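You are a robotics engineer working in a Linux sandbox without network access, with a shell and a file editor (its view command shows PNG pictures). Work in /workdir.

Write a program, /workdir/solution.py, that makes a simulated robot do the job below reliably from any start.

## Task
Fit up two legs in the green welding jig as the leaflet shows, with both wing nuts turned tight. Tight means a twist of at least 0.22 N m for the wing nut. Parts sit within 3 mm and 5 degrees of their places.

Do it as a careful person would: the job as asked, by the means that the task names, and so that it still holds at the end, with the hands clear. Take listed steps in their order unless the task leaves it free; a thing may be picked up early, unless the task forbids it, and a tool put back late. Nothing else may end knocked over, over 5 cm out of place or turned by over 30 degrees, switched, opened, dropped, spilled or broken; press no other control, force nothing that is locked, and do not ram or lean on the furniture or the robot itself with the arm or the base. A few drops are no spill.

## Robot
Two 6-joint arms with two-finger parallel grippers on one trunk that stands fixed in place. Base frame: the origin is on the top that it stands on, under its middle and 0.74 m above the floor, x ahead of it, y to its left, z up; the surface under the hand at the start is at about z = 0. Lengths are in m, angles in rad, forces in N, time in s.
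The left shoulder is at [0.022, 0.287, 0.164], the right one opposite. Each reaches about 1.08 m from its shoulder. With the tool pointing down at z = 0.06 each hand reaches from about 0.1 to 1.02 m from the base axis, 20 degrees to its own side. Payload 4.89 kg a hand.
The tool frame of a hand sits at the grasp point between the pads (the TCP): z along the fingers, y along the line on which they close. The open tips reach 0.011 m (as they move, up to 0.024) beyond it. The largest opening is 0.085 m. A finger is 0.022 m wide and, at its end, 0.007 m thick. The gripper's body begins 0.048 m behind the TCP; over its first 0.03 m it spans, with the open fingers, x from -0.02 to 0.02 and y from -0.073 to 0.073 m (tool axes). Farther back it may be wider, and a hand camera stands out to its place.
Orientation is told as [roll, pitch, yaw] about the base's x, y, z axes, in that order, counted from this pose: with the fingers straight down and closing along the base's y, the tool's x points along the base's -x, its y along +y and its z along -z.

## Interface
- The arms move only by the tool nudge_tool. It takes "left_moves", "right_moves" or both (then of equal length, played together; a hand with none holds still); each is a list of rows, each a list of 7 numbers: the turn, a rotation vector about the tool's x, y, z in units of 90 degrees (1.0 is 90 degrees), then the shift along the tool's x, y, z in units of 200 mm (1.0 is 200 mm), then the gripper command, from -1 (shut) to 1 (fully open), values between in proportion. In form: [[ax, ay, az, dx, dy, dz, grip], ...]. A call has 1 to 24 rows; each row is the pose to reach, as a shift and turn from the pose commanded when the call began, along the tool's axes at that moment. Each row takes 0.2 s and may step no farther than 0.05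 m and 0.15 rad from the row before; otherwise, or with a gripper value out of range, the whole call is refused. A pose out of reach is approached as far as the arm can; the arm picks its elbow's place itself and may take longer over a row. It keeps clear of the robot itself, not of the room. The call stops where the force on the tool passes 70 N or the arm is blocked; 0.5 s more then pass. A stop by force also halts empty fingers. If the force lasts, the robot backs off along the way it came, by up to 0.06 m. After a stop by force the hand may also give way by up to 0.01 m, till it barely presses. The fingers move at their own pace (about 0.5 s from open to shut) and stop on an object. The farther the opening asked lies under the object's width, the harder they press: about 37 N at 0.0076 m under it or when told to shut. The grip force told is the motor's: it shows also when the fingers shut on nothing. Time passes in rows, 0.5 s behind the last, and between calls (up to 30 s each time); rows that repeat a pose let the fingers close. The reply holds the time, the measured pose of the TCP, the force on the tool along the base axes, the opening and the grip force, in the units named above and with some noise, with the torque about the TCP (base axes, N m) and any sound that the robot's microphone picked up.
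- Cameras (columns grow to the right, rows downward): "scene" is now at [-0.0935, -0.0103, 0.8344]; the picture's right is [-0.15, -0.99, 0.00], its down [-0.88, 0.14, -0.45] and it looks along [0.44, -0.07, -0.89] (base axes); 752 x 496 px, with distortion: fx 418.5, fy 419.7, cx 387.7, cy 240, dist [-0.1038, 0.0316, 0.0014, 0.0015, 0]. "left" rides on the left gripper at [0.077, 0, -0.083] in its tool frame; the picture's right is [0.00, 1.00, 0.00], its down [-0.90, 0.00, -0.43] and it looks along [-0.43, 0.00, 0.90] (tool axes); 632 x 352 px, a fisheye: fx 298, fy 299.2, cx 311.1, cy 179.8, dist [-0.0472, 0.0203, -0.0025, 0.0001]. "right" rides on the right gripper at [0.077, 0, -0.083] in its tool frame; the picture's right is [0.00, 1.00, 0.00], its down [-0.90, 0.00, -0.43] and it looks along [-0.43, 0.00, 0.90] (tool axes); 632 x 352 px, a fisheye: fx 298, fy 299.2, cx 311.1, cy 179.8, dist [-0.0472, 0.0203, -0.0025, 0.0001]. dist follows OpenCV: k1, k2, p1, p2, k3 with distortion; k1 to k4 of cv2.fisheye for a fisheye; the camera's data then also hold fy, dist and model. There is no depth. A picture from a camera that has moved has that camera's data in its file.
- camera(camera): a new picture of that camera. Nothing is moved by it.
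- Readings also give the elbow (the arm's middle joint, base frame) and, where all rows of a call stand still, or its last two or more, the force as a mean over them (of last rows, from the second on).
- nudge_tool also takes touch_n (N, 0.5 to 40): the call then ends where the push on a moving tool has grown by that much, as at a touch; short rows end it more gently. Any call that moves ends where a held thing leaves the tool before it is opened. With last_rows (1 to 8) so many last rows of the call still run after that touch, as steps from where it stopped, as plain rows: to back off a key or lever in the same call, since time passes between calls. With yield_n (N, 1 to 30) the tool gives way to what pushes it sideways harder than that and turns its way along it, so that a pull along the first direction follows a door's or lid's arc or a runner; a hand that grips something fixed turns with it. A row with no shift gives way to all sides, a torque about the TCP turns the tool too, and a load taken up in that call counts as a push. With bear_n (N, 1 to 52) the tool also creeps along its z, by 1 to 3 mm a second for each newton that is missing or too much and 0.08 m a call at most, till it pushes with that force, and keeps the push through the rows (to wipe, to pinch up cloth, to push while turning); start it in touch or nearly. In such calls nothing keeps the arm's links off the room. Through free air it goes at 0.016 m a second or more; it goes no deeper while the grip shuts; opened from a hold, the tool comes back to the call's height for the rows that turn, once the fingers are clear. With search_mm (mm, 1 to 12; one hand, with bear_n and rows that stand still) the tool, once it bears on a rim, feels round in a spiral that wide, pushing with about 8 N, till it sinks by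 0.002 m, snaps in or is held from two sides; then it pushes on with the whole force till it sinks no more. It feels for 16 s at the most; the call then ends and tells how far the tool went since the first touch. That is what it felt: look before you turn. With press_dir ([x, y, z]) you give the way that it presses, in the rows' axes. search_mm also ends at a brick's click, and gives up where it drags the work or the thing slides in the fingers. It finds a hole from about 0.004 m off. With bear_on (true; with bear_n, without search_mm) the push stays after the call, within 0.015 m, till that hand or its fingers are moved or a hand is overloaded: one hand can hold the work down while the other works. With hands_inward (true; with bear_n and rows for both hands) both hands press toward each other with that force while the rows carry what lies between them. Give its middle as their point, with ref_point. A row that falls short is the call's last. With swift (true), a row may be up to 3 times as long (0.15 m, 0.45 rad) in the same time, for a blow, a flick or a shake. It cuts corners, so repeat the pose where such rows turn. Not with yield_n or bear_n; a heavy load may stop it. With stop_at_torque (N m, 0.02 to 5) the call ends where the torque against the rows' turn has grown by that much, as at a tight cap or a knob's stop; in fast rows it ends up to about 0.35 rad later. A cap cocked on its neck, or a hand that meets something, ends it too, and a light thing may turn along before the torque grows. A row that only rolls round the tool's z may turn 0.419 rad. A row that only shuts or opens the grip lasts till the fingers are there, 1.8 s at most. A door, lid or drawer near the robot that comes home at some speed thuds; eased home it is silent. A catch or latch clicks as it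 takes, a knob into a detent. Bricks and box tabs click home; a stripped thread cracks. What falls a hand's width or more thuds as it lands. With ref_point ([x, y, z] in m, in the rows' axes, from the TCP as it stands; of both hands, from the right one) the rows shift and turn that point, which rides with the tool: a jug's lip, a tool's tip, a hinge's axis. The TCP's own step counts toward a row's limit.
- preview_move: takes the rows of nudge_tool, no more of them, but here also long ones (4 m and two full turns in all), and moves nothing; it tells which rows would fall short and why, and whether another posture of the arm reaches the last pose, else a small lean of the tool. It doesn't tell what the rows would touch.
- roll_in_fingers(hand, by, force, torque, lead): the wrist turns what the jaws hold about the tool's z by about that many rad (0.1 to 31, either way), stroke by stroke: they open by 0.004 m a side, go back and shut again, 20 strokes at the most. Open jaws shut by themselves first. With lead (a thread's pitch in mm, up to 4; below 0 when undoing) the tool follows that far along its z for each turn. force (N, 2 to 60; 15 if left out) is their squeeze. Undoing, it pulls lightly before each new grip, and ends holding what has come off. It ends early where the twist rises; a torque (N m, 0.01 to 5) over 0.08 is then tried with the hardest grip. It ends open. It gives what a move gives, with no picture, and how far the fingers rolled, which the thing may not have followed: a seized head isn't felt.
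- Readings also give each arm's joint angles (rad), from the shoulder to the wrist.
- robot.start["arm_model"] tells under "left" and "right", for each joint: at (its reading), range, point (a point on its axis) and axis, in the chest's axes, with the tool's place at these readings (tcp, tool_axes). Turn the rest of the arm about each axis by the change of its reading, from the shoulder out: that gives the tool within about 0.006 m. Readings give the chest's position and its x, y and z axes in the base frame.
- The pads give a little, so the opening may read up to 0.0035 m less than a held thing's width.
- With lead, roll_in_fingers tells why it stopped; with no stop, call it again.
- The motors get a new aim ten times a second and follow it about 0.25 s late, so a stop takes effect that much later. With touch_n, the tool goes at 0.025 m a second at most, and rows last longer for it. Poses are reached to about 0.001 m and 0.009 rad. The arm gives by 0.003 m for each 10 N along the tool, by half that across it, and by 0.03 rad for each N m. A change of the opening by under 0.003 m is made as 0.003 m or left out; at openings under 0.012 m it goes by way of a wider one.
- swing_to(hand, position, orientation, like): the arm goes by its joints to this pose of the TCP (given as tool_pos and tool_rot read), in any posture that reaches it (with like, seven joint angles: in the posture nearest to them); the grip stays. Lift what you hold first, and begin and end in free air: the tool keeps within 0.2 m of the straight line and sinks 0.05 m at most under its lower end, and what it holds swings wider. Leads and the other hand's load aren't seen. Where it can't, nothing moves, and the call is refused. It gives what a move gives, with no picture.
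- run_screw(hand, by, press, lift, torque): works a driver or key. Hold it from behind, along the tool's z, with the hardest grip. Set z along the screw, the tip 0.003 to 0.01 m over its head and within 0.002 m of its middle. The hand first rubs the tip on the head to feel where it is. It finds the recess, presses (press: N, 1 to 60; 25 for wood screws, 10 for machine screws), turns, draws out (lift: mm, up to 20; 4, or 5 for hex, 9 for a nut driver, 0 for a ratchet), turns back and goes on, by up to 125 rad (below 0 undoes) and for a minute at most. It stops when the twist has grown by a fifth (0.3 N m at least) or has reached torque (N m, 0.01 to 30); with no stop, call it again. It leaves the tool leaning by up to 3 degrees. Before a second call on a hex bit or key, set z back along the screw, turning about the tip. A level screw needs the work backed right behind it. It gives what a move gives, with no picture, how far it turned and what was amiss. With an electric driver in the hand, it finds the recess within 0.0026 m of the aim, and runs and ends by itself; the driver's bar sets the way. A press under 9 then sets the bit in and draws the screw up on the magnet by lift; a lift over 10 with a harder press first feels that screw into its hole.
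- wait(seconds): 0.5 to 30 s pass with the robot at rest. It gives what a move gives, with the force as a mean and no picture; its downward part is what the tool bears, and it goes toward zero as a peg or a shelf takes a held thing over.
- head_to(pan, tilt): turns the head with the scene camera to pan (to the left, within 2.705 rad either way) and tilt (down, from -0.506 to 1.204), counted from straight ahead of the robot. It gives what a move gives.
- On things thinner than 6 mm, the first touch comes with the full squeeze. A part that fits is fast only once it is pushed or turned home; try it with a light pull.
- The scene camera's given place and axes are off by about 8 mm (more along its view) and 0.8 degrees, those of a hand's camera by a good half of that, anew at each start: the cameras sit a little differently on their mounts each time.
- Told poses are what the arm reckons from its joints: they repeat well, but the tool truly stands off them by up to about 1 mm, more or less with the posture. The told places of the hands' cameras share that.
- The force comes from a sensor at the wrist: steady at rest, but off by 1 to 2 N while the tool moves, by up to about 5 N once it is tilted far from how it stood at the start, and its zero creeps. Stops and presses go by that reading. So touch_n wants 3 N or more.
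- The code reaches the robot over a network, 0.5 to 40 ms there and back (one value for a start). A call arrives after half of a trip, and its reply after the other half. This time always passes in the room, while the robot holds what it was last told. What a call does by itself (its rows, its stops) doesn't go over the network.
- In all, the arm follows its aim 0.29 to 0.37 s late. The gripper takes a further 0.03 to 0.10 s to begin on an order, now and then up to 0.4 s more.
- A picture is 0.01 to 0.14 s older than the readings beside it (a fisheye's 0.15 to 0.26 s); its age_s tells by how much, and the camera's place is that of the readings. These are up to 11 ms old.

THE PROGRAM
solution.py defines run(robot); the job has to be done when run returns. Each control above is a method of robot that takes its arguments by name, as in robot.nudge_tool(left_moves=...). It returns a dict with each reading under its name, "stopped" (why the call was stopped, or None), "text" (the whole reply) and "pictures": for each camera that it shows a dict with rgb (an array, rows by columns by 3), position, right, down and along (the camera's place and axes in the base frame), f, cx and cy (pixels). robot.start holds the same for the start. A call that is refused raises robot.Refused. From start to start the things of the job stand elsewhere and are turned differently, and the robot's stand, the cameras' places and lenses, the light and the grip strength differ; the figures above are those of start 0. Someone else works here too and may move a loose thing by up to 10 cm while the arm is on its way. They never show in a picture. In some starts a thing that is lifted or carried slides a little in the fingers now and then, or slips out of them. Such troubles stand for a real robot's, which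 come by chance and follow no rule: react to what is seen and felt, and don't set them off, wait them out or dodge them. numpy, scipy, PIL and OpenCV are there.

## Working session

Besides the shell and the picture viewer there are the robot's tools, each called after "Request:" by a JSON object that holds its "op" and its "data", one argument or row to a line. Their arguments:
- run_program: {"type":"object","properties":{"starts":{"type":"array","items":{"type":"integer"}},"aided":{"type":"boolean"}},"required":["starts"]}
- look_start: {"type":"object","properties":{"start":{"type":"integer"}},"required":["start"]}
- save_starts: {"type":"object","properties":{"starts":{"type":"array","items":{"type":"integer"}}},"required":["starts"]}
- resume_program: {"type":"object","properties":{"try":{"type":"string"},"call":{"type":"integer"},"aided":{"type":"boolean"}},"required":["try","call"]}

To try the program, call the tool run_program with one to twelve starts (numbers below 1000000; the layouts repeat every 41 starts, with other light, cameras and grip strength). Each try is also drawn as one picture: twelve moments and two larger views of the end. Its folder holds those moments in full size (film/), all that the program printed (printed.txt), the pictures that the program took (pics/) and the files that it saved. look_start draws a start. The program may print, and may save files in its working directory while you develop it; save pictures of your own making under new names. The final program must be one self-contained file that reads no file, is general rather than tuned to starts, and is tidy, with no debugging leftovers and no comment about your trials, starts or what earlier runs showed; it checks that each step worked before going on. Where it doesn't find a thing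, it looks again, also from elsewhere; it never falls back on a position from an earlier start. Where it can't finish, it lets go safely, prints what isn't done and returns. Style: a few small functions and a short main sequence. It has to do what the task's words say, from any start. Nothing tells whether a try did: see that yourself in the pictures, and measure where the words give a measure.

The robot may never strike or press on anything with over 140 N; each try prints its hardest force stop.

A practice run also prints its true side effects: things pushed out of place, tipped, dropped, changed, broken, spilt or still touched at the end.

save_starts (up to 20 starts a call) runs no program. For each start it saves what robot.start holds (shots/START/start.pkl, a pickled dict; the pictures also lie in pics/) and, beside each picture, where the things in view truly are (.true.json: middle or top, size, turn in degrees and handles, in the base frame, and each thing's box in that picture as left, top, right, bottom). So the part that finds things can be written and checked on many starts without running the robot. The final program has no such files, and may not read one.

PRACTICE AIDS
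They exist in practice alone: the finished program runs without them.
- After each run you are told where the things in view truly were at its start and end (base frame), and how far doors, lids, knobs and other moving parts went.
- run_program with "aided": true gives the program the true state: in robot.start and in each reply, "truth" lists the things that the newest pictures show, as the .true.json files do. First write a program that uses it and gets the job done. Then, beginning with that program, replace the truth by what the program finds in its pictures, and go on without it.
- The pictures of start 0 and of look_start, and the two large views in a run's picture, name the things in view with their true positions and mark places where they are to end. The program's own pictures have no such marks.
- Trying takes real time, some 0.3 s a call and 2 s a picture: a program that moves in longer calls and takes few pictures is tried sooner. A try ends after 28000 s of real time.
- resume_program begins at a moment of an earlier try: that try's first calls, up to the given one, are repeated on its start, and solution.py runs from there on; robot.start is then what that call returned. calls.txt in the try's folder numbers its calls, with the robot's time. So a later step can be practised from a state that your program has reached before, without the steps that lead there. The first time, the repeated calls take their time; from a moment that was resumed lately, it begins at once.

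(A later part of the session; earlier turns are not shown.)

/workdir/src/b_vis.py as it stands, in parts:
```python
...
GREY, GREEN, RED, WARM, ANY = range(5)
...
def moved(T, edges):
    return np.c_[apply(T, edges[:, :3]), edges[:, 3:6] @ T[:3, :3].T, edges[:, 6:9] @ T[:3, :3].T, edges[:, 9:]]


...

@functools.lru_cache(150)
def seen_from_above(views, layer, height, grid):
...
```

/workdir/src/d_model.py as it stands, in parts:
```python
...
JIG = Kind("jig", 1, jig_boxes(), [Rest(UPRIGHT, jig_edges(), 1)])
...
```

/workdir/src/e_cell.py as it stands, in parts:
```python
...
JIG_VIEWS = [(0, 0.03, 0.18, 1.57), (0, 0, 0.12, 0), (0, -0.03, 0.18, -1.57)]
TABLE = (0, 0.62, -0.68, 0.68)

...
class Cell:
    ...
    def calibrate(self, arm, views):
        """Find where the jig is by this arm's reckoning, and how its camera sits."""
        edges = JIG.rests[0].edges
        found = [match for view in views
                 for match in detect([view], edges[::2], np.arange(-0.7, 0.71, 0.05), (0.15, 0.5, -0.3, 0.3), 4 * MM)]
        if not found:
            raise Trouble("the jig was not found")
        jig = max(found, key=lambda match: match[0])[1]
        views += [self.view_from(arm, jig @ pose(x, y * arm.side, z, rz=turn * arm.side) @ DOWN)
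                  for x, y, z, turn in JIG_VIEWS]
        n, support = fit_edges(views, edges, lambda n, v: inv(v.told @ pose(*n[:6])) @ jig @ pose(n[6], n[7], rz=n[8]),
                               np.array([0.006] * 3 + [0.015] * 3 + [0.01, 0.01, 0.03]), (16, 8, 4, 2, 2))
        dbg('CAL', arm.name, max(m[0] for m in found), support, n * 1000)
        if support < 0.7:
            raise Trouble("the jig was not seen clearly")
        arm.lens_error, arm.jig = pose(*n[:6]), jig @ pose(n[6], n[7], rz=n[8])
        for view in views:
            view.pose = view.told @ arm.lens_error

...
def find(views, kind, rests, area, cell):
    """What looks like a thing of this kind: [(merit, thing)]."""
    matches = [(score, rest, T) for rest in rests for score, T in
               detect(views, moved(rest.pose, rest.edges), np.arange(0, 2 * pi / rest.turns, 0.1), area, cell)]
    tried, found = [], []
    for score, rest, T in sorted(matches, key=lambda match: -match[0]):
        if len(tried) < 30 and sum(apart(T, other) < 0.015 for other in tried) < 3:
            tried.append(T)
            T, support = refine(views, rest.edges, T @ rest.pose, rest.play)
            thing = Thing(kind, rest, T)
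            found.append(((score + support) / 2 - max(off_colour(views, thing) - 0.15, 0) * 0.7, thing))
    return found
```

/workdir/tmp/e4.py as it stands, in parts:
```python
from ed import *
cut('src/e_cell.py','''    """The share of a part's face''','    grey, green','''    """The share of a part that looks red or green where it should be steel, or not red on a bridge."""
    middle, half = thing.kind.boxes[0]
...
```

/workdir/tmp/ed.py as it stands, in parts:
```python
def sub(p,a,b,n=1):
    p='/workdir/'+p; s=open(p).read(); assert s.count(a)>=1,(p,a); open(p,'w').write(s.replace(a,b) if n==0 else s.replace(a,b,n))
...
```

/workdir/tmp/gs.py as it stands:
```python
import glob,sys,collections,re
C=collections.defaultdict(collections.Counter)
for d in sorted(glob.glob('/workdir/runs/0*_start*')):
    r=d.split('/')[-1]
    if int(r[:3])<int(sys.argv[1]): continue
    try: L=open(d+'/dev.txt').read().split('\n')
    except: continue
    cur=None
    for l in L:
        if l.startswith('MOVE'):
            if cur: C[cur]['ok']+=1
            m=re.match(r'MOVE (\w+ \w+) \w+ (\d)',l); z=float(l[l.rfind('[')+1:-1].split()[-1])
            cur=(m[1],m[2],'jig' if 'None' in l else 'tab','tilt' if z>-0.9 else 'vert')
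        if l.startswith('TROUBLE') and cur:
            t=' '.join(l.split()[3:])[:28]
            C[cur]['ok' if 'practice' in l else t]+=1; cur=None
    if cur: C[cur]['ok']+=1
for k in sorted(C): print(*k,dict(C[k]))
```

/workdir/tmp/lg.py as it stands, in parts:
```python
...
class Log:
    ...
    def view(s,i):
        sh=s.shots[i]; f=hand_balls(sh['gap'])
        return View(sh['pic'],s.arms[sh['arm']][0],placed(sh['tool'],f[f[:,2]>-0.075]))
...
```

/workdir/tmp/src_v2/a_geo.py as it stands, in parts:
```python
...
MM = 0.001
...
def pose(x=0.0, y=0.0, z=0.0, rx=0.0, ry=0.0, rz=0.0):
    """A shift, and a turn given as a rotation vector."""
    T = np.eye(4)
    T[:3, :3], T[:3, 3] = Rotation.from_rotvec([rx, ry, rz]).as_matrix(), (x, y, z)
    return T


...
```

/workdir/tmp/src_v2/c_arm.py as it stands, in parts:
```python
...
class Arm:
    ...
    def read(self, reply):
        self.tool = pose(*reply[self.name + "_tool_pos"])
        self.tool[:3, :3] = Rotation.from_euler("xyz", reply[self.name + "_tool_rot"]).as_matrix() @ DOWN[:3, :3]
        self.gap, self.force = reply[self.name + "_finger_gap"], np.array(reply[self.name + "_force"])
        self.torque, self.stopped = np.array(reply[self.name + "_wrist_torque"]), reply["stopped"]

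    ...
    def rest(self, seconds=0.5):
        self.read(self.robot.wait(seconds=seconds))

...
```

```bash
cd /workdir; cat src/g_act.py; cat dev/base.py dev/hook.py build.sh
```

```text
# ---------------------------------------------------------------- handling the parts

THREAD, PITCH, SLIDE, TIGHT = 7.3 * MM, 1.25 * MM, 7 * MM, 0.4


def vantage(cell, arm, point, near, then):
    """A pose from which the hand's camera sees the point well, turned much like `near`, on the way to `then`."""
    room, poses = cell.room(), []
    for lean, way, turn in itertools.product((0, 0.3, 0.55), *[np.arange(8) * pi / 4] * 2):
        T = pose(*point, lean * np.cos(way), lean * np.sin(way)) @ pose(rz=heading(near) + turn) @ DOWN
        poses.append((lean + 0.05 * norm(vector(inv(near) @ T)[3:]), T @ pose(-0.05, 0.05 * arm.side, -0.11)))
    for _, T in sorted(poses, key=lambda item: item[0]):
        if clearance(arm, T, arm.opening, room) > 0.008 and cell.route(arm, arm.aim, T) and cell.route(arm, T, then):
            return T
    raise Trouble("it cannot be looked at")


def measure(cell, arm, thing, above):
    """Look at a thing from two sides, ending at `above`, and bring its pose up to date."""
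    views = [cell.view_from(arm, vantage(cell, arm, thing.top, above, above)), cell.view_from(arm, above)]
    (x, y, _), rest, was = thing.top, thing.rest, thing.pose
    found = detect(views, moved(pose(-x, -y) @ was, rest.edges), np.arange(-0.8, 0.81, 0.05),
                   (x - 0.015, x + 0.015, y - 0.015, y + 0.015), MM)
    score, T = found[0] if found else (0, pose(x, y))
    T, support = refine(views, rest.edges, T @ pose(-x, -y) @ was, rest.play, (4, 2))
    dbg('MEASURE', thing.kind.name, round(score, 2), round(support, 2), (vector(inv(was) @ T) * 1000).round(1))
    thing.pose, thing.lost = T, score + support < 1.1
    thing.lost |= cell.clashes(thing)
    if thing.lost:
        raise Trouble("it is not where it was")


def perches(kind):
    """The ways in which a dropped thing may lie on other things, in steps that raise its rim by 1 cm."""
    rests = []
    for rest in [*{tuple(rest.pose[2, :3].round()): rest for rest in kind.rests[::-1]}.values(), *kind.askew]:
        steps = 0.01 / np.clip(abs(apply(rest.pose, rest.edges[:, :3])[:, :2]).max(0), MM, None)
        tips = [np.arange(-int(0.75 / step), 0.75 / step) * step for step in steps]
        rests += [rest.perched(pose(z=z, rx=rx, ry=ry))
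                  for z, ry, rx in itertools.product(np.arange(0.003, 0.07, 0.006), *tips)]
    return rests


def look_for(cell, thing):
    """Search close to where a thing was lost, on the table and on top of other things, and then everywhere."""
    x, y = thing.top[:2] + cell.dice.uniform(-1, 1, 2) * np.clip(cell.doubt - 0.1, 0, 0.1)
    arm, views, kind = min(cell.arms, key=lambda arm: apart(arm.tool, thing.pose)), [], thing.kind
    for way in np.arange(5) * 0.4 * pi + cell.dice.random():
        point = x - 0.04 * np.cos(way), y - 0.04 * np.sin(way), 0.13 if kind is LONG_BAR else 0.08
        with contextlib.suppress(Trouble):
            views.append(cell.view_from(arm, vantage(cell, arm, point, pose(rz=way) @ DOWN, arm.aim)))
    HOOK('search', arm, thing, views)
    area = x - 0.13, x + 0.13, y - 0.13, y + 0.13
    if views:
        cell.note(views, kind, kind.rests, area, 0.75, 1.5 * MM)
        cell.note(views, kind, perches(kind), area, 0.6)
    if thing in cell.things:
        cell.survey()
    if thing in cell.things:
        raise Trouble("it was not found again")


def holds(move):
    return move.arm.opening == 0 and abs(move.arm.gap - move.grip.width) < 3 * MM


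def close_on(cell, move):
    """Look at the thing and shut the fingers on it."""
    arm, thing = move.arm, move.thing
    arm.opening = opening(move.grip)
    measure(cell, arm, thing, hover(thing.pose @ move.hold))
    move.hold, _ = grasp(thing, move.grip, move.lean, move.goal)
    goal = thing.pose @ move.hold
    if clearance(arm, goal, arm.opening, cell.room(thing), slack=0.03) < -MM:
        raise Trouble("it lies otherwise than it seemed")
    if not (arm.move(raised(goal, 0.03)) and arm.move(goal, step=0.004, touch_n=6)):
        arm.blocked.append(goal)
        back_off(arm)
        raise Trouble("the fingers met something on the way down")
    if thing.top[2] < 5 * MM:  # the tips move out as the fingers shut, so they must know where the table is
        arm.move(raised(goal, -0.008), step=0.001, touch_n=3)
        arm.move(raised(arm.tool, finger_reach(move.grip.width - 2 * MM) - finger_reach(arm.opening)))
    cell.held = move
    arm.grip(0)
    if not holds(move):
        raise Trouble("the fingers did not close on it")
    x, _, z, _, lean, _ = vector(inv(goal) @ arm.tool)
    move.hold = move.hold @ pose(x, 0, z, ry=lean)


def take(cell, move):
    close_on(cell, move)
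    move.arm.load = outer_balls(move.thing.kind, move.hold)
    if not (back_off(move.arm) and holds(move)):
        raise Trouble("it slipped from the fingers")


def back_off(arm):
    """Lift what is held straight up, or draw empty fingers out along their length."""
    clear = raised(arm.aim, 0.03) if len(arm.load) else arm.aim @ pose(z=-0.04)
    return arm.follow(between(arm.aim, clear, 0.008) + between(clear, hover(arm.aim)))


def let_go(cell, spread):
    arm, cell.held = cell.held.arm, None
    arm.load = EMPTY
    arm.grip(min(arm.gap + spread, MAX_GAP))
    back_off(arm)


def set_down(cell, move):
    """Put the held thing on the table."""
    arm, goal = move.arm, move.goal @ move.hold
    cell.travel(arm, hover(goal), move.thing)
    HOOK('hover', arm, move)
    if arm.move(raised(goal, 0.03)) and arm.move(raised(goal, 0.01), step=0.005, touch_n=6):
        arm.move(raised(goal, -0.015), step=0.0015, touch_n=3)
    dbg('SET', (vector(inv(goal) @ arm.tool) * 1000).round(1))
    if arm.tool[2, 3] > goal[2, 3] + 0.02 or not holds(move):
        raise Trouble("it did not come to rest on the table")
    move.thing.pose, move.thing.rest = move.result.pose, move.result.rest
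    let_go(cell, ELBOW_ROOM)


def drag(cell, thing):
    """Put shut fingers on a thing that is too hemmed in to be taken, and draw it to where there is more room."""
    arm, start, shifts = plan_drag(cell, thing)
    dbg('DRAG', arm.name, thing.top, shifts[-1][:2, 3], start[:3, 2])
    arm.opening = 0
    cell.travel(arm, hover(start))
    if arm.move(raised(start, 0.015), step=0.005, touch_n=6):
        arm.move(raised(start, -0.01), step=0.002, touch_n=4)
    arm.follow([raised(shift @ arm.aim, -1.5 * MM) for shift in shifts], touch_n=15)
    thing.pose, thing.lost = pose(*(arm.tool - start)[:2, 3]) @ thing.pose, True
    cell.doubt += 0.05
    back_off(arm)


def lower_into(move, seat, search_mm):
    """Lower the held part till it bears, feeling for the opening if it stops short; True if it went home.

    A part that has slid in the fingers is home while the tool is still a little above its seat.
    """
    arm, nut = move.arm, move.thing.kind is NUT
    if arm.move(raised(seat, 0.01 if nut else 0.025), step=0.005, touch_n=8):
        arm.move(raised(seat, -0.002), step=0.002, touch_n=8)
    dbg('LOWER', (vector(inv(seat) @ arm.tool) * 1000).round(1), arm.force)
    if holds(move) and not nut:
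        arm.stay(8, bear_n=8, yield_n=3)
        dbg('BEAR', (vector(inv(seat) @ arm.tool) * 1000).round(1), arm.force)
        if arm.tool[2, 3] < seat[2, 3] + 1.5 * MM:
            return True
    if holds(move):
        arm.stay(3, bear_n=8, search_mm=search_mm)
        dbg('FEEL', (vector(inv(seat) @ arm.tool) * 1000).round(1), arm.force, str(arm.stopped)[28:90])
    if not holds(move):
        raise Trouble("it slipped from the fingers")
    return "sank" in str(arm.stopped) and arm.tool[2, 3] < seat[2, 3] + SLIDE and apart(arm.tool, seat) < 4 * MM


def screw_down(arm, seat, height):
    """Turn the nut in the fingers, which is `height` above its seat, by half turns until it is tight."""
    for stroke in range(1, 19):
        start = arm.tool
        arm.nudge([(0, 0, PITCH * k / 48, 0, 0, pi * k / 24) for k in range(1, 25)], stop_at_torque=0.3)
        dbg('TURN', stroke, round((arm.tool[2, 3] - seat[2, 3]) * 1000, 1), arm.torque, arm.force, arm.gap, arm.stopped and 'stop')
        if not arm.stopped:
            seat = pose(*(start + arm.tool)[:2, 3] / 2 - seat[:2, 3]) @ seat
        for _ in range(round((pi - abs(vector(inv(start) @ arm.aim)[5])) / 0.07)):
            if arm.torque[2] < TIGHT:
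                arm.nudge([(0, 0, 0, 0, 0, 0.07)] * 3)
                dbg('CREEP', arm.torque, arm.force, arm.gap)
        if arm.torque[2] >= TIGHT:
            return
        arm.grip(0.052)
        start = raised(seat, max(height - stroke * PITCH / 2, 0))
        halfway = start @ pose(rz=pi / 2)
        if not arm.follow(between(arm.aim, halfway, spin=0.14) + between(halfway, start, spin=0.14)):
            break
        arm.grip(0)
        if abs(arm.gap - NUT.grips[0].width) > 3 * MM:
            break
    raise Trouble("the nut did not get tight")


def leave(cell, move, height):
    """Let go of a part in the jig, a nut once it is tight, and look how it sits."""
    arm, thing = move.arm, move.thing
    place = arm.jig @ inv(cell.arms[0].jig) @ move.goal
    arm.load = EMPTY
    if thing.kind is NUT:
        screw_down(arm, place @ move.hold, height)
        place, thing.tight = pose(*place[:3, 3], rz=heading(arm.tool @ inv(move.hold))), True
    thing.pose, thing.rest = place, thing.kind.rests[0].perched()
    let_go(cell, 5 * MM)
    measure(cell, arm, thing, arm.aim)
    HOOK('placed', arm, move)
    thing.pose = cell.arms[0].jig @ inv(arm.jig) @ thing.pose


def fit(cell, move):
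    """Put the held part in its place in the jig."""
    arm, thing = move.arm, move.thing
    seat = arm.jig @ inv(cell.arms[0].jig) @ move.goal @ move.hold
    above = raised(seat, 0.067 - move.goal[2, 3])
    cell.travel(arm, above, thing)
    HOOK('hover', arm, move)
    for search_mm in (3, 5):
        if lower_into(move, raised(seat, THREAD) if thing.kind is NUT else seat, search_mm):
            return leave(cell, move, THREAD)
        arm.move(above, step=0.008)
    raise Trouble("it did not go home")


def tighten(cell, nut, place):
    """Go on with a nut that is already on its stud."""
    for move in moves(cell, nut, [(0, pose(*place[:3, 3], rz=heading(nut.pose)))], True)[:1]:
        close_on(cell, move)
        return leave(cell, move, np.clip(nut.pose[2, 3] - place[2, 3], 0, THREAD))
    raise Trouble("there is no room to turn it")


def is_home(thing, place):
    off, period = inv(place) @ thing.pose, 2 * pi / thing.kind.rests[0].turns
    done = thing.tight if thing.kind is NUT else abs((heading(off) + period / 2) % period - period / 2) < 0.08
    return done and norm(off[:3, 3]) < 2.7 * MM and off[2, 2] > np.cos(0.08)


def free_hand(cell):
    """After a mishap, put back what is still held, or note where it was lost."""
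    move = cell.held
    if move and holds(move) and len(move.arm.load):
        with contextlib.suppress(Trouble):
            set_down(cell, replace(move, goal=move.thing.pose, result=move.thing))
    if cell.held:
        move.thing.pose, move.thing.lost = move.arm.tool @ inv(move.hold), True
        with contextlib.suppress(Trouble):
            let_go(cell, ELBOW_ROOM)


def advance(cell, kind, place):
    """Take the next step toward having a part of this kind in its place; True once it is there."""
    things = [thing for thing in cell.things if thing.kind is kind]
    if not things:
        return cell.survey()
    place = cell.arms[0].jig @ place
    for thing in things:
        if thing.lost:
            return look_for(cell, thing)
        if is_home(thing, place):
            cell.things.remove(thing)
            cell.fitted.append(thing)
            return True
        if kind is NUT and apart(thing.pose, place) < 4 * MM and thing.pose[2, 2] > 0.95:
            return tighten(cell, thing, place)
    things = [thing for thing in things if thing.perched] or things
    move = next_move(cell, things, place)
    if not move:
        return drag(cell, cell.dice.choice(things))
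    dbg('MOVE', kind.name, move.arm.name, kind.grips.index(move.grip), round(move.cost, 2), vector(move.thing.pose)[:3], move.result and vector(move.goal)[:3], (move.thing.pose @ move.hold)[:3, 2].round(2))
    take(cell, move)
    return set_down(cell, move) if move.result else fit(cell, move)


def do_step(cell, kind, place):
    for _ in range(24):
        try:
            if advance(cell, kind, place):
                cell.doubt = 0.0
                return True
        except Trouble as trouble:
            dbg('TROUBLE', kind.name, trouble)
            cell.doubt += 0.05
            free_hand(cell)
    return False


def run(robot):
    robot = SPY(robot)
    cell = Cell(robot)
    for number, (kind, place) in enumerate(STEPS):
        if not do_step(cell, kind, place):
            print("Not fitted:", ", ".join(kind.name for kind, _ in STEPS[number:]))
            break
    for arm in cell.arms:
        with contextlib.suppress(Trouble):
            cell.travel(arm, arm.park)


import pickle, functools
np.set_printoptions(precision=4,suppress=True,linewidth=170)
LOG=open('dev.txt','w')
def dbg(*a): print(*a,file=LOG,flush=True)
class Spy:
    def __init__(s,r): s.r=r; s.start=r.start; s.Refused=r.Refused; s.truth=r.start.get('truth'); s.n=0; s.last=r.start; s.side='left'
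    def __getattr__(s,name):
        def call(**kw):
            rep=getattr(s.r,name)(**kw); s.n+=1
            if rep.get('truth'): s.truth=rep['truth']
            if 't' in rep:
                s.last=rep
                side='left' if 'left_moves' in kw or kw.get('hand')=='left' else 'right' if 'right_moves' in kw or kw.get('hand')=='right' else getattr(s,'side','left')
                s.side=side
                extra=[l for l in rep['text'].split('\n') if not l.startswith(('t:','left_','right_','chest','head pan','left joints','right joints'))]
                dbg(f"#{s.n} t{rep['t']} {name[:5]} {side[0]}",len(kw.get(side+'_moves',[])),{k:v for k,v in kw.items() if 'moves' not in k} or '',rep[side+'_tool_pos'],rep[side+'_tool_rot'],'F',rep[side+'_force'],'T',rep[side+'_wrist_torque'],'gap',rep[side+'_finger_gap'],rep[side+'_grasp_force'],*extra)
            elif name=='preview_move': dbg(f'#{s.n} preview',rep['text'][:160])
            else: dbg(f'#{s.n}',name,kw)
            return rep
        return call
    def things(s,name): return [t for t in s.truth if t['name']==name]
SHOTS=[]; STATES=[]; SEARCHES=[]; DROP=0; CELL=None
MID={'fixing plate':1.5,'short bar':8,'clamp bridge':10,'wing nut':12,'long bar':60}
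def SPY(robot):
    global ROBOT
    ROBOT=Spy(robot)
    old=Arm.look
    def look(a):
        v=old(a); v.index=len(SHOTS); SHOTS.append(dict(tag='look',n=ROBOT.n,arm=a.name,tool=a.tool,gap=a.gap,pic=v.lens,truth=ROBOT.truth)); return v
    Arm.look=look
    return ROBOT
def HOOK(tag,arm,move,views=None):
    if tag=='search':
        SEARCHES.append(dict(kind=move.kind.name,top=move.top,views=[v.index for v in views],known=[(t.kind.name,t.top) for t in CELL.things+CELL.fitted if t.rest and not t.lost]))
        if ROBOT.truth: dbg('SEARCH',move.top,[(t['centre'],t['yaw'],t['tilt'],t['foot_top_z']) for t in ROBOT.things(move.kind.name)])
        dbg('SEARCHNO',len(SEARCHES)-1)
    if tag=='placed':
        SHOTS[-1].update(tag=tag,kind=move.thing.kind.name,goal=arm.jig@inv(CELL.arms[0].jig)@move.goal)
        if ROBOT.truth and ROBOT.things(move.thing.kind.name):
            c=apply(SHOTS[-1]['goal'],[0,0,MID[move.thing.kind.name]*MM])
            t=min(ROBOT.things(move.thing.kind.name),key=lambda t:norm(t['centre']-c))
            dbg('TRUTH',tag,((t['centre']-c)*1000).round(1),t['yaw'],t['tilt'],t['foot_top_z'])
    if tag=='hover' and DROP and not move.result and CELL.doubt==0 and len(CELL.fitted)>=FIRST and RNG.random()<DROP:
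        d=RNG.uniform(-1,1,3)*(0.07,0.09,0.6)*RNG.choice((0.3,1))
        arm.move(raised(arm.aim,0.03)); arm.move(pose(d[0],d[1])@arm.aim@pose(rz=d[2]),touch_n=5)
        ld=arm.load; arm.grip(arm.gap+0.008); arm.grip(0); dbg('DROPPED',d); raise Trouble('dropped for practice')
_free=free_hand
def free_hand(cell):
    _free(cell); STATES.append((ROBOT.n,[(t.kind.name,t.rest in t.kind.rests and t.kind.rests.index(t.rest),t.pose,t.lost,t in cell.fitted) for t in cell.things+cell.fitted]))
    if cell.doubt>0.43: raise SystemError
_run=run
_Cell=Cell
def Cell(r):
    global CELL,RNG,FIRST
    RNG=np.random.default_rng(int(abs(r.start['left_tool_pos'][0])*1e4))
    FIRST=RNG.choice((0,2,6,8,10))
    CELL=_Cell(r); return CELL
def run(robot):
    try: _run(robot)
    except SystemError: print("gave up")
    finally:
        pickle.dump((SHOTS,{a.name:(a.lens_error,a.jig) for a in CELL.arms},SEARCHES),open('log.pkl','wb'))
        pickle.dump(STATES,open('states.pkl','wb'))
        print('fitted',len(CELL.fitted),'t',ROBOT.last['t'],'calls',ROBOT.n)
#!/bin/bash
cd /workdir; cat src/*.py $@ > solution.py; python3 -m py_compile solution.py && wc -l solution.py
```

```bash
cd /workdir; ls -la --time-style=full-iso runs/023_start2[2-4] | grep -v "^total"; wc runs/023_start23/printed.txt; ls runs/023_start23/pics | wc -l; ls runs/023_start22/pics | wc -l; cd tmp; python3 sum.py 23; python3 gs.py 23
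```

```text
runs/023_start22:
drwxr-xr-x  4 agent agent     4096 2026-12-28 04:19:14.060527725 +0000 .
drwxr-xr-x 61 agent agent     4096 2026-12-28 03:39:21.252426800 +0000 ..
-rw-r--r--  1 agent agent    12427 1970-01-01 00:00:00.000000000 +0000 calls.txt
-rw-r--r--  1 agent agent    82392 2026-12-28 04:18:52.448526814 +0000 dev.txt
drwxr-xr-x  2 agent agent     4096 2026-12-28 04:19:14.012527723 +0000 film
-rw-r--r--  1 agent agent  1595029 1970-01-01 00:00:00.000000000 +0000 film.png
-rw-r--r--  1 agent agent 52270678 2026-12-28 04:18:52.492526815 +0000 log.pkl
drwxr-xr-x  2 agent agent     4096 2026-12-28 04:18:49.152526675 +0000 pics
-rw-r--r--  1 agent agent       29 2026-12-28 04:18:52.497189841 +0000 printed.txt
-rw-r--r--  1 agent agent    60314 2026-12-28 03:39:11.302950149 +0000 solution.py
-rw-r--r--  1 agent agent        5 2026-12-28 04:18:52.497189841 +0000 states.pkl

runs/023_start23:
drwxr-xr-x  4 agent agent    4096 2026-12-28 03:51:05.640456510 +0000 .
drwxr-xr-x 61 agent agent    4096 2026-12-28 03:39:21.252426800 +0000 ..
-rw-r--r--  1 agent agent    4074 1970-01-01 00:00:00.000000000 +0000 calls.txt
-rw-r--r--  1 agent agent   29553 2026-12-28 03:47:27.136447294 +0000 dev.txt
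drwxr-xr-x  2 agent agent    4096 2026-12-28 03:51:05.620456510 +0000 film
-rw-r--r--  1 agent agent 1561121 1970-01-01 00:00:00.000000000 +0000 film.png
drwxr-xr-x  2 agent agent    4096 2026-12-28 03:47:20.920690151 +0000 pics
-rw-r--r--  1 agent agent       0 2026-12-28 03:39:03.337441632 +0000 printed.txt
-rw-r--r--  1 agent agent   60314 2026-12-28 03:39:02.843699619 +0000 solution.py

runs/023_start24:
drwxr-xr-x  4 agent agent     4096 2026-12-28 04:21:08.124532536 +0000 .
drwxr-xr-x 61 agent agent     4096 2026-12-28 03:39:21.252426800 +0000 ..
-rw-r--r--  1 agent agent    13414 1970-01-01 00:00:00.000000000 +0000 calls.txt
-rw-r--r--  1 agent agent    88621 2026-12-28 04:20:43.920531515 +0000 dev.txt
drwxr-xr-x  2 agent agent     4096 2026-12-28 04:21:08.080532534 +0000 film
-rw-r--r--  1 agent agent  1627701 1970-01-01 00:00:00.000000000 +0000 film.png
-rw-r--r--  1 agent agent 58307763 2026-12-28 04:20:43.960531517 +0000 log.pkl
drwxr-xr-x  2 agent agent    12288 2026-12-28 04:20:40.492531371 +0000 pics
-rw-r--r--  1 agent agent       29 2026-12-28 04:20:43.965011919 +0000 printed.txt
-rw-r--r--  1 agent agent    60314 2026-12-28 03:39:02.807038903 +0000 solution.py
-rw-r--r--  1 agent agent     2977 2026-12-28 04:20:43.965011919 +0000 states.pkl
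0 0 0 runs/023_start23/printed.txt
96
162
== 023_start14
   #187 SOUND gap 0.0 21.2 heard: thud stopped in row 6 (left hand): the held thing left the tool; the commanded pose is now the measured one
   #187 short bar stopped in row 6 (left hand): the held thing left the tool; the commanded pose is  | short bar left 0 0.21 [0.4  0.44 0.  ] None [-0. -0. -1.]
   #258 short bar stopped in row 12 (left hand): the held thing left the tool; the commanded pose is | short bar left 1 0.92 [ 0.18    0.2678 -0.    ] [0.4  0.44 0
   off 0.7 1.6 0.4 0.5 1.2
== 023_start15
   #137 short bar it slipped from the fingers | short bar left 0 0.14 [ 0.3449  0.3565 -0.    ] None [-0.  0
   #281 clamp bridge it slipped from the fingers | clamp bridge right 1 0.69 [ 0.2152 -0.4     0.    ] [ 0.34 -
   off 0.9 1.1 0.3 0.6 0.6 0.3 1.0
== 023_start17
   off 1.4 1.0 0.2 0.7 0.9 1.3 1.6 0.9
== 023_start18
   #216 short bar it slipped from the fingers | short bar left 0 0.25 [0.4  0.46 0.  ] None [ 0.  0. -1.]
   off 0.7 0.6 0.6 0.5 0.7 1.2
== 023_start19
   #155 short bar stopped in row 9 (left hand): the held thing left the tool; the commanded pose is  | short bar left 0 0.39 [ 0.1701  0.1962 -0.    ] [0.38 0.48 0
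   #212 short bar it slipped from the fingers | short bar left 0 0.61 [ 0.1714  0.2783 -0.    ] [0.38 0.48 0
   #435 wing nut stopped in row 19 (right hand): the held thing left the tool; the commanded pose is | wing nut right 1 1.05 [ 0.36   -0.468   0.0084] [ 0.36 -0.48
   #574 MEASURE wing nut 0.63 0.74 [ -0.1   0.    1.   16.3   8.2 527.6]
   #602 wing nut it slipped from the fingers | wing nut right 1 0.98 [ 0.36   -0.468   0.0084] [ 0.36 -0.48
   off 1.7 0.6 1.7 0.4 0.8 0.9 1.0 0.6 0.5(13,0.46) 0.6(13,0.47) 0.4 0.5
== 023_start20
   off 1.2 0.5 1.2 1.3 1.1 0.9 0.4 0.5 0.9(13,0.47) 0.9(13,0.63) 0.9 0.9
== 023_start21
   #137 short bar stopped in row 4 (left hand): the held thing left the tool; the commanded pose is  | short bar left 0 0.3 [0.2606 0.143  0.    ] None [-0.  0. -1
   #479 wing nut it slipped from the fingers | wing nut right 2 1.77 [ 0.1712 -0.2688  0.0084] [ 0.36   -0.
   off 1.2 2.2 1.4 1.4 1.1 2.0 1.9 1.5 1.2(13,0.54) 1.3(13,0.49) 1.2 1.2
== 023_start22
   #126 MEASURE short bar 0.79 0.6 [  0.   -0.4  -0.7  14.7 -12.7  -5.9]
   #406 MEASURE wing nut 0.56 0.81 [ -0.1   0.2   1.2   1.1  -0.3 514.3]
   off 0.7 0.7 0.4 0.6 2.0 0.6 0.8 1.2 0.8(13,0.41) 1.0(13,0.42) 0.8 0.9
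== 023_start23
   #112 short bar it slipped from the fingers | short bar left 0 0.17 [ 0.331   0.1562 -0.    ] None [ 0.  0
   off 1.3 1.2 1.1 1.1
== 023_start24
   #111 short bar the fingers did not close on it | short bar left 0 0.15 [ 0.2548  0.2105 -0.    ] None [-0.  0
   off 1.0 0.6 0.8 0.6 0.8 0.2 1.1 2.5 1.8(13,0.48) 1.9(13,0.44) 1.8 1.9
== 023_start25
   #240 clamp bridge the fingers did not close on it | clamp bridge right 0 0.19 [ 0.4676 -0.1847  0.    ] None [-0
   off 1.2 0.5 0.2 0.2 0.4 0.8 1.1 0.6 1.1(13,0.49) 1.0(13,0.52) 1.0 0.9
== 023_start26
   #112 short bar it slipped from the fingers | short bar left 0 0.11 [0.3678 0.463  0.    ] None [-0.  0. -
   #455 wing nut it did not come to rest on the table | wing nut right 2 1.58 [ 0.2107 -0.2916  0.0084] [ 0.38   -0.
   off 0.5 0.7 0.4 0.1 0.5 0.6 0.5 0.5 1.2(13,0.48) 1.2(13,0.43) 1.2 1.8
clamp bridge 0 jig vert {'ok': 17, 'the fingers did not close on': 1}
clamp bridge 0 tab tilt {'ok': 1}
clamp bridge 0 tab vert {'ok': 1}
clamp bridge 1 tab tilt {'it slipped from the fingers': 1, 'ok': 2}
clamp bridge 1 tab vert {'ok': 2}
clamp bridge 3 tab tilt {'ok': 1}
fixing plate 0 jig vert {'ok': 6}
fixing plate 1 jig vert {'ok': 18}
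long bar 0 jig vert {'ok': 14}
short bar 0 jig vert {'ok': 45, 'stopped in row 6 (left hand)': 1, 'it slipped from the fingers': 4, 'stopped in row 4 (left hand)': 1, 'the fingers did not close on': 1}
short bar 0 tab tilt {'ok': 7, 'it slipped from the fingers': 1}
short bar 0 tab vert {'ok': 11, 'stopped in row 9 (left hand)': 1}
short bar 1 tab tilt {'stopped in row 12 (left hand': 1, 'ok': 2}
short bar 1 tab vert {'ok': 2}
short bar 2 tab tilt {'ok': 1}
short bar 2 tab vert {'ok': 1}
short bar 3 tab tilt {'ok': 3}
wing nut 0 jig vert {'ok': 14}
wing nut 1 tab tilt {'ok': 15, 'stopped in row 19 (right han': 1, 'it slipped from the fingers': 1}
wing nut 1 tab vert {'ok': 6}
wing nut 2 tab tilt {'it slipped from the fingers': 1}
wing nut 2 tab vert {'ok': 4, 'it did not come to rest on t': 1}
```

View /workdir/runs/023_start23/film.png

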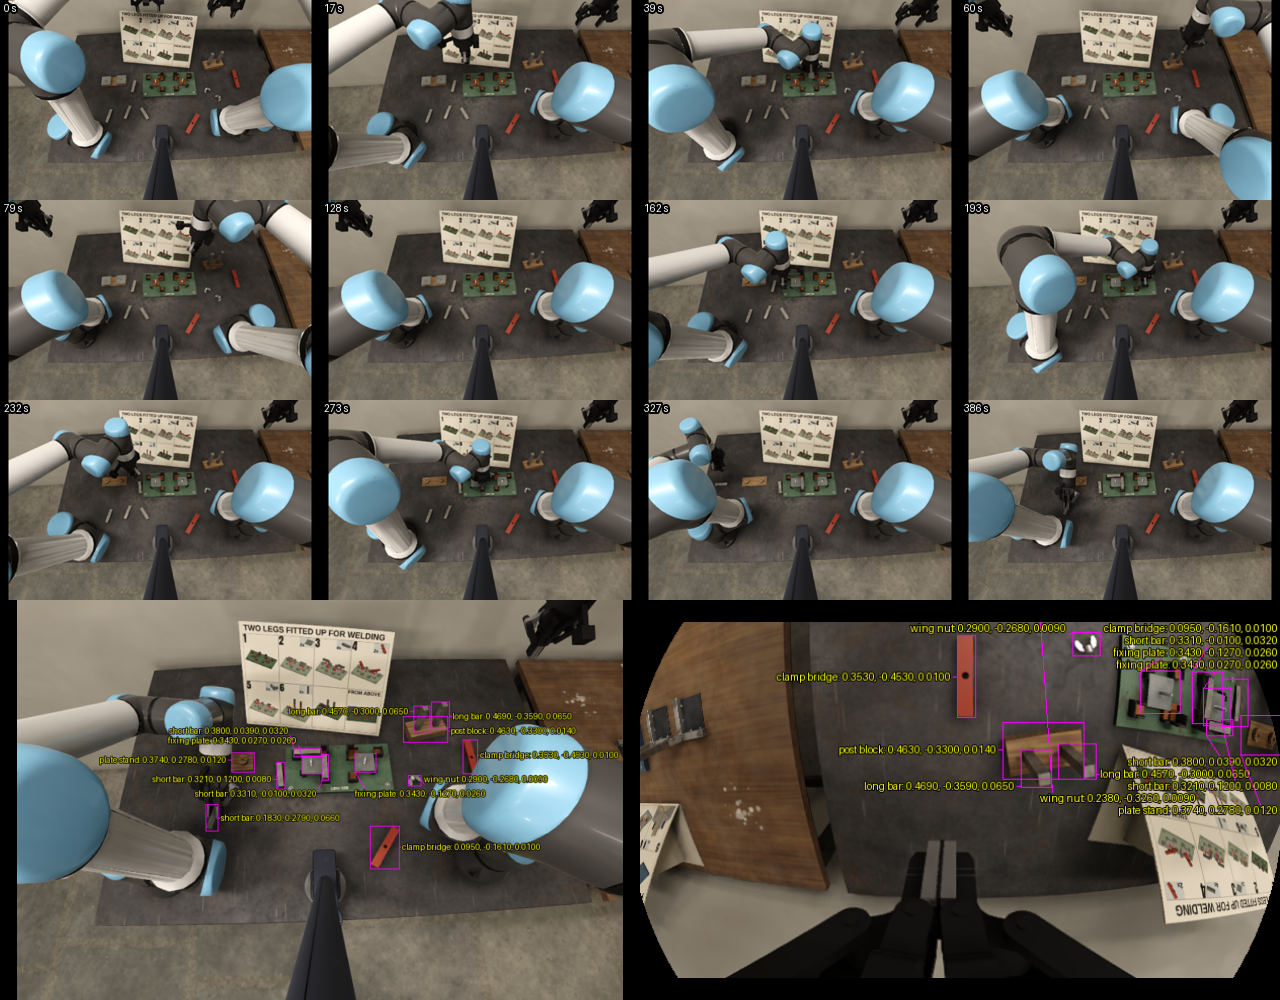

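```bash
free -m; cat /sys/fs/cgroup/memory.max /sys/fs/cgroup/memory.peak /sys/fs/cgroup/memory.events 2>&1; dmesg 2>/dev/null | tail; cd /workdir; for s in 14 15 17 18 23; do echo $s $(stat -c %y runs/023_start$s/dev.txt) $(tail -1 runs/023_start$s/dev.txt | cut -c1-100); ls runs/023_start$s; done; df -h /workdir; du -sh runs
```

```text
               total        used        free      shared  buff/cache   available
Mem:            3984         359        3532          13         323        3625
Swap:              0           0           0
cat: /sys/fs/cgroup/memory.max: No such file or directory
cat: /sys/fs/cgroup/memory.peak: No such file or directory
cat: /sys/fs/cgroup/memory.events: No such file or directory
14 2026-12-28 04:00:46.500481010 +0000 SEARCHNO 1
dev.txt
pics
printed.txt
solution.py
15 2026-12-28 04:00:55.380481385 +0000 #302 camera {'camera': 'right'}
dev.txt
pics
printed.txt
solution.py
17 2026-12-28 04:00:55.196481377 +0000 #296 t613.8 nudge r 8 [0.3619, -0.5164, 0.0898] [-0.005, -0.615, 1.623] F [1.3, -1.0, 1.0] T [0.02,
dev.txt
pics
printed.txt
solution.py
18 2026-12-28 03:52:19.156459611 +0000 TRUTH placed [ 0.1 -1.2 0. ] 90.0 90 [0.024, 0.04]
dev.txt
pics
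printed.txt
solution.py
23 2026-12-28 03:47:27.136447294 +0000 #204 t385.5 nudge l 6 [0.1948, 0.2758, 0.0846] [0.0, 0.783, -0.263] F [0.1, 0.2, -1.7] T [0.01, 0.0
calls.txt
dev.txt
film
film.png
pics
printed.txt
solution.py
Filesystem      Size  Used Avail Use% Mounted on
/dev/vda        252G  6.7G   75G   9% /
5.2G	runs
```

```bash
cd /workdir; rm -rf tmp/src_v3; cp -r src tmp/src_v3; cat tmp/ed.py; cd tmp; cat > e.py <<'EOF'
from ed import *
s=open('/workdir/src/b_vis.py').read()
i=s.index('@functools.lru_cache(150)')
s=s[:i]+'''class Overhead:
    """What several pictures show of an area (x0, x1, y0, y1), as seen from above."""

    def __init__(self, views, area, cell):
        self.views, self.area, self.cell, self.known = views, area, cell, {}

    def slopes(self, layer, height, margin):
        """The slopes that the pictures agree on, over the area and `margin` cells round it."""
        if (layer, height, margin) not in self.known:
            xs, ys = (np.arange(a - margin * self.cell, b + margin * self.cell, self.cell)
                      for a, b in (self.area[:2], self.area[2:]))
            seen = [view.slopes(layer, xs, ys, height) for view in self.views]
            mean = sum(slope * weight for slope, weight in seen) / (sum(weight for _, weight in seen) + 0.005)
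            self.known[layer, height, margin] = np.array([mean.real, mean.imag], np.float32)
        return self.known[layer, height, margin]

    def detect(self, edges, turns):
        """The best matches of a model that is shifted and turned over the area: [(score, pose)]."""
        margin = int(np.hypot(edges[:, 0], edges[:, 1]).max() / self.cell) // 20 * 20 + 21
        slopes = [self.slopes(int(edge[9]), round(edge[2], 3), margin) for edge in edges]
        rows, columns = np.array(slopes[0].shape[1:]) - 2 * margin
        scores = np.zeros((len(turns), rows, columns), np.float32)
        for score, turn in zip(scores, turns):
            turned = moved(pose(rz=turn), edges)
            out = np.exp(1j * np.arctan2(turned[:, 7], turned[:, 6]))
            weights = np.where(edges[:, 9] == ANY, out ** 2, -out * edges[:, 10]) / len(edges)
            corners = margin + np.round(turned[:, :2] / self.cell).astype(int)
            for (i, j), slope, weight in zip(corners, slopes, weights):
                cv2.scaleAdd(slope[0, i:i + rows, j:j + columns], weight.real, score, score)
                cv2.scaleAdd(slope[1, i:i + rows, j:j + columns], weight.imag, score, score)
        best, (x0, _, y0, _) = scores.max(0), self.area
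        peaks = np.argwhere((best == cv2.dilate(best, np.ones((11, 11)))) & (best > 0.2))
        return [(best[i, j], pose(x0 + i * self.cell, y0 + j * self.cell, rz=turns[scores[:, i, j].argmax()]))
                for i, j in sorted(peaks, key=lambda peak: -best[tuple(peak)])[:6]]
'''
open('/workdir/src/b_vis.py','w').write(s)
sub('src/e_cell.py','''        edges = JIG.rests[0].edges
        found = [match for view in views
                 for match in detect([view], edges[::2], np.arange(-0.7, 0.71, 0.05), (0.15, 0.5, -0.3, 0.3), 4 * MM)]
''','''        edges, turns = JIG.rests[0].edges, np.arange(-0.7, 0.71, 0.05)
        found = [match for view in views for match in Overhead([view], MIDDLE, 4 * MM).detect(edges[::2], turns)]
''')
sub('src/e_cell.py','TABLE = (0, 0.62, -0.68, 0.68)','TABLE, MIDDLE = (0, 0.62, -0.68, 0.68), (0.15, 0.5, -0.3, 0.3)')
sub('src/e_cell.py','''    matches = [(score, rest, T) for rest in rests for score, T in
               detect(views, moved(rest.pose, rest.edges), np.arange(0, 2 * pi / rest.turns, 0.1), area, cell)]
    tried, found = [], []
''','''    overhead, tried, found = Overhead(views, area, cell), [], []
    matches = [(score, rest, T) for rest in rests
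               for score, T in overhead.detect(moved(rest.pose, rest.edges), np.arange(0, 2 * pi / rest.turns, 0.1))]
''')
sub('src/g_act.py','''    found = detect(views, moved(pose(-x, -y) @ was, rest.edges), np.arange(-0.8, 0.81, 0.05),
                   (x - 0.015, x + 0.015, y - 0.015, y + 0.015), MM)
''','''    overhead = Overhead(views, (x - 0.015, x + 0.015, y - 0.015, y + 0.015), MM)
    found = overhead.detect(moved(pose(-x, -y) @ was, rest.edges), np.arange(-0.8, 0.81, 0.05))
''')
sub('dev/hook.py',"'calls',ROBOT.n)","'calls',ROBOT.n,'MB',resource.getrusage(0).ru_maxrss//1024,'cpu',round(time.process_time()))")
sub('dev/base.py',"import pickle, functools","import pickle, functools, resource, time")
EOF
python3 e.py; cd ..; ./build.sh dev/base.py dev/hook.py; cat tmp/plan.py tmp/srch.py; grep -n "detect(\|seen_from_above" tmp/*.py src/*.py | head -20
```

```text
def sub(p,a,b,n=1):
    p='/workdir/'+p; s=open(p).read(); assert s.count(a)>=1,(p,a); open(p,'w').write(s.replace(a,b) if n==0 else s.replace(a,b,n))
def cut(p,a,b,new):
    p='/workdir/'+p; s=open(p).read(); i=s.index(a); j=s.index(b,i) if b else len(s); open(p,'w').write(s[:i]+new+s[j:])
1231 solution.py
from lg import *
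import time,json
K={k.name:k for k in(PLATE,SHORT_BAR,BRIDGE,NUT,LONG_BAR,BLOCK,STAND,LEAFLET)}
def world(s,sign=1):
    d=pickle.load(open(f'../shots/{s}/start.pkl','rb'))
    class R: start=d
    c=Cell(R)
    m=detect([View(d['pictures']['scene'])],JIG.rests[0].edges[::2],np.radians([0]),(.2,.5,-.2,.2),4*MM)[0][1]
    J=pose(round((m[0,3]+.012)/.05)*.05-.012,round(m[1,3]/.05)*.05)
    for a in c.arms: a.jig=J
    c.things=[Thing(JIG,None,J)]
    seen={}
    for cam in ['scene','left','right']:
        for t in json.load(open(f'../shots/{s}/pics/000_{cam}.true.json'))['things']: seen[(t['name'],tuple(t['centre']))]=t
    for t in seen.values():
        k=K[t['name']]; a=np.radians(t['yaw']); r=k.rests[{PLATE:1,NUT:1,LONG_BAR:2}.get(k,0)] if k.rests else None
        if k in(SHORT_BAR,LEAFLET): a+=pi/2
        if k is NUT: a+=pi/2*sign
        T=pose(*t['centre'][:2],rz=a)
        if k is LEAFLET: T=T@pose(-.095)
        c.things.append(Thing(k,r,T@(r.pose if r else np.eye(4))))
    return c
def play(c,kind,place,th):
    txt=''
    for k in range(6):
        try: m=next_move(c,th,c.arms[0].jig@place); done=not m.result
        except AttributeError: return txt+"FAIL"+str([t.pose[:2,3].round(2) for t in th])
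        if not done or m.cost>1: txt+=f"<{m.arm.name[0]}g{kind.grips.index(m.grip)} {np.degrees(np.arccos(min(1,-(m.thing.pose@m.hold)[2,2]))):.0f} c{m.cost:.1f}>"
        else: txt+=m.arm.name[0]
        a=m.arm; a.opening=opening(m.grip); a.aim=a.park; up=hover(m.thing.pose@m.hold)
        try: vantage(c,a,m.thing.top,up,up)
        except Trouble: txt+='NOVANT'
        a.load=outer_balls(kind,m.hold); a.opening=0
        end=hover(m.goal@m.hold) if m.result else raised(m.goal@m.hold,.067-m.goal[2,3])
        if not c.route(a,up,end,m.thing): txt+='NOROUTE'
        a.load=EMPTY; th=[m.thing]
        if done: m.thing.pose=m.goal; c.things.remove(m.thing); c.fitted.append(m.thing); return txt
        m.thing.pose,m.thing.rest=m.result.pose,m.result.rest
    return txt+'LOOP'
if __name__=='__main__':
  drop=sys.argv[1]=='d'; rng=np.random.default_rng(1)
  for s in map(int,sys.argv[2:]):
    c=world(s); o=[]; t0=time.time()
    for kind,place in STEPS:
        th=[t for t in c.things if t.kind is kind]
        if not th: o.append('-'); continue
        if drop and kind in(BRIDGE,LONG_BAR,PLATE):
            t=th[0]; t.rest=kind.rests[len(th) if kind is BRIDGE else int(kind is LONG_BAR)]; th=[t]
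            while True:
                t.pose=pose(rng.uniform(.15,.55),rng.uniform(-.45,.45),rz=rng.uniform(0,7))@t.rest.pose
                if c.room(t).gap(placed(t.pose,outer_balls(kind,np.eye(4))))>0: break
        o.append(play(c,kind,place,th))
    print(s,*o,round(time.time()-t0),flush=True)
from lg import *
import time
K={k.name:k for k in(PLATE,SHORT_BAR,BRIDGE,NUT,LONG_BAR)}
def case(r,k):
    L=Log(r); s=L.searches[k]; kind=K[s['kind']]; J=L.arms['left'][1]
    views=[L.view(i) for i in s['views']]
    tr={}
    for i in s['views']:
        for t in L.shots[i]['truth'] or []:
            if t['name']==s['kind']: tr[tuple(np.round(t['centre'],2))]=t
    fitted=[Thing(kd,kd.rests[0],J@p) for kd,p in STEPS if any(n==kd.name and norm(apply(J@p,kd.rests[0].edges[:,:3].mean(0))-top)<0.006 for n,top in s['known'])]
    return L,s,kind,J,views,list(tr.values()),fitted
MID={'fixing plate':1.5,'short bar':8,'clamp bridge':10,'wing nut':12,'long bar':60}
if __name__=='__main__':
  for a in sys.argv[1:]:
    r,k=a.split(':'); L,s,kind,J,views,tr,fitted=case('0'+r.replace('_','_start'),int(k))
    x,y,_=s['top']; area=x-.13,x+.13,y-.13,y+.13; t0=time.time()
    for rests,cell in((kind.rests,1.5*MM),(perches(kind),2*MM)):
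        f=sorted(find(views,kind,rests,area,cell),key=lambda i:-i[0]); o=[]; seen=[]
        for m,t in f:
            c=apply(t.pose,[0,0,MID[kind.name]*MM])
            if any(norm(c-q)<0.006 for q in seen): continue
            seen.append(c)
            d=min(norm(c-u['centre']) for u in tr) if tr else 9
            isf=Cell.clashes(type('C',(),dict(things=[],fitted=fitted)),t)
            if not isf and len(o)<4: o.append(f"{m:.2f}/{d*1000:.0f}mm/t{np.degrees(np.arccos(t.pose[2,2])):.0f}/c{off_colour(views,t):.2f}")
        print(a,kind.name,len(rests),*o,round(time.time()-t0),flush=True)
tmp/calib.py:12:        v=views[1]; m=detect([v],JIG_EDGES[::2],heading(jig)+np.radians(np.arange(-4,5,1)),(jig[0,3]-.03,jig[0,3]+.03,jig[1,3]-.03,jig[1,3]+.03),1*MM)
tmp/cand.py:23:                for score,T in detect(views,moved(rest.pose,rest.edges),np.arange(0,2*pi/rest.turns,0.1),TABLE):
tmp/det.py:8:        m=detect(V,e,np.radians(np.arange(0,360/sym,6)),(0,.62,-.65,.6),most=6)
tmp/e.py:20:    def detect(self, edges, turns):
tmp/e.py:42:                 for match in detect([view], edges[::2], np.arange(-0.7, 0.71, 0.05), (0.15, 0.5, -0.3, 0.3), 4 * MM)]
tmp/e.py:44:        found = [match for view in views for match in Overhead([view], MIDDLE, 4 * MM).detect(edges[::2], turns)]
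tmp/e.py:48:               detect(views, moved(rest.pose, rest.edges), np.arange(0, 2 * pi / rest.turns, 0.1), area, cell)]
tmp/e.py:52:               for score, T in overhead.detect(moved(rest.pose, rest.edges), np.arange(0, 2 * pi / rest.turns, 0.1))]
tmp/e.py:54:sub('src/g_act.py','''    found = detect(views, moved(pose(-x, -y) @ was, rest.edges), np.arange(-0.8, 0.81, 0.05),
tmp/e.py:57:    found = overhead.detect(moved(pose(-x, -y) @ was, rest.edges), np.arange(-0.8, 0.81, 0.05))
tmp/e3.py:21:               detect(views, moved(rest.pose, rest.edges), np.arange(0, 2 * pi / rest.turns, 0.1), area, cell)]
tmp/plan.py:8:    m=detect([View(d['pictures']['scene'])],JIG.rests[0].edges[::2],np.radians([0]),(.2,.5,-.2,.2),4*MM)[0][1]
tmp/t.py:15:        f=detect(views,moved(pose(z=z),e),np.arange(0,pi/2,.05),(x-.015,x+.015,y-.015,y+.015),MM)
tmp/t.py:23:    f=detect(views,moved(pose(z=z),e),np.arange(0,pi/2,.05),(x-.015,x+.015,y-.015,y+.015),MM)
src/b_vis.py:158:    def detect(self, edges, turns):
src/e_cell.py:105:        found = [match for view in views for match in Overhead([view], MIDDLE, 4 * MM).detect(edges[::2], turns)]
src/e_cell.py:165:               for score, T in overhead.detect(moved(rest.pose, rest.edges), np.arange(0, 2 * pi / rest.turns, 0.1))]
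src/g_act.py:25:    found = overhead.detect(moved(pose(-x, -y) @ was, rest.edges), np.arange(-0.8, 0.81, 0.05))
```

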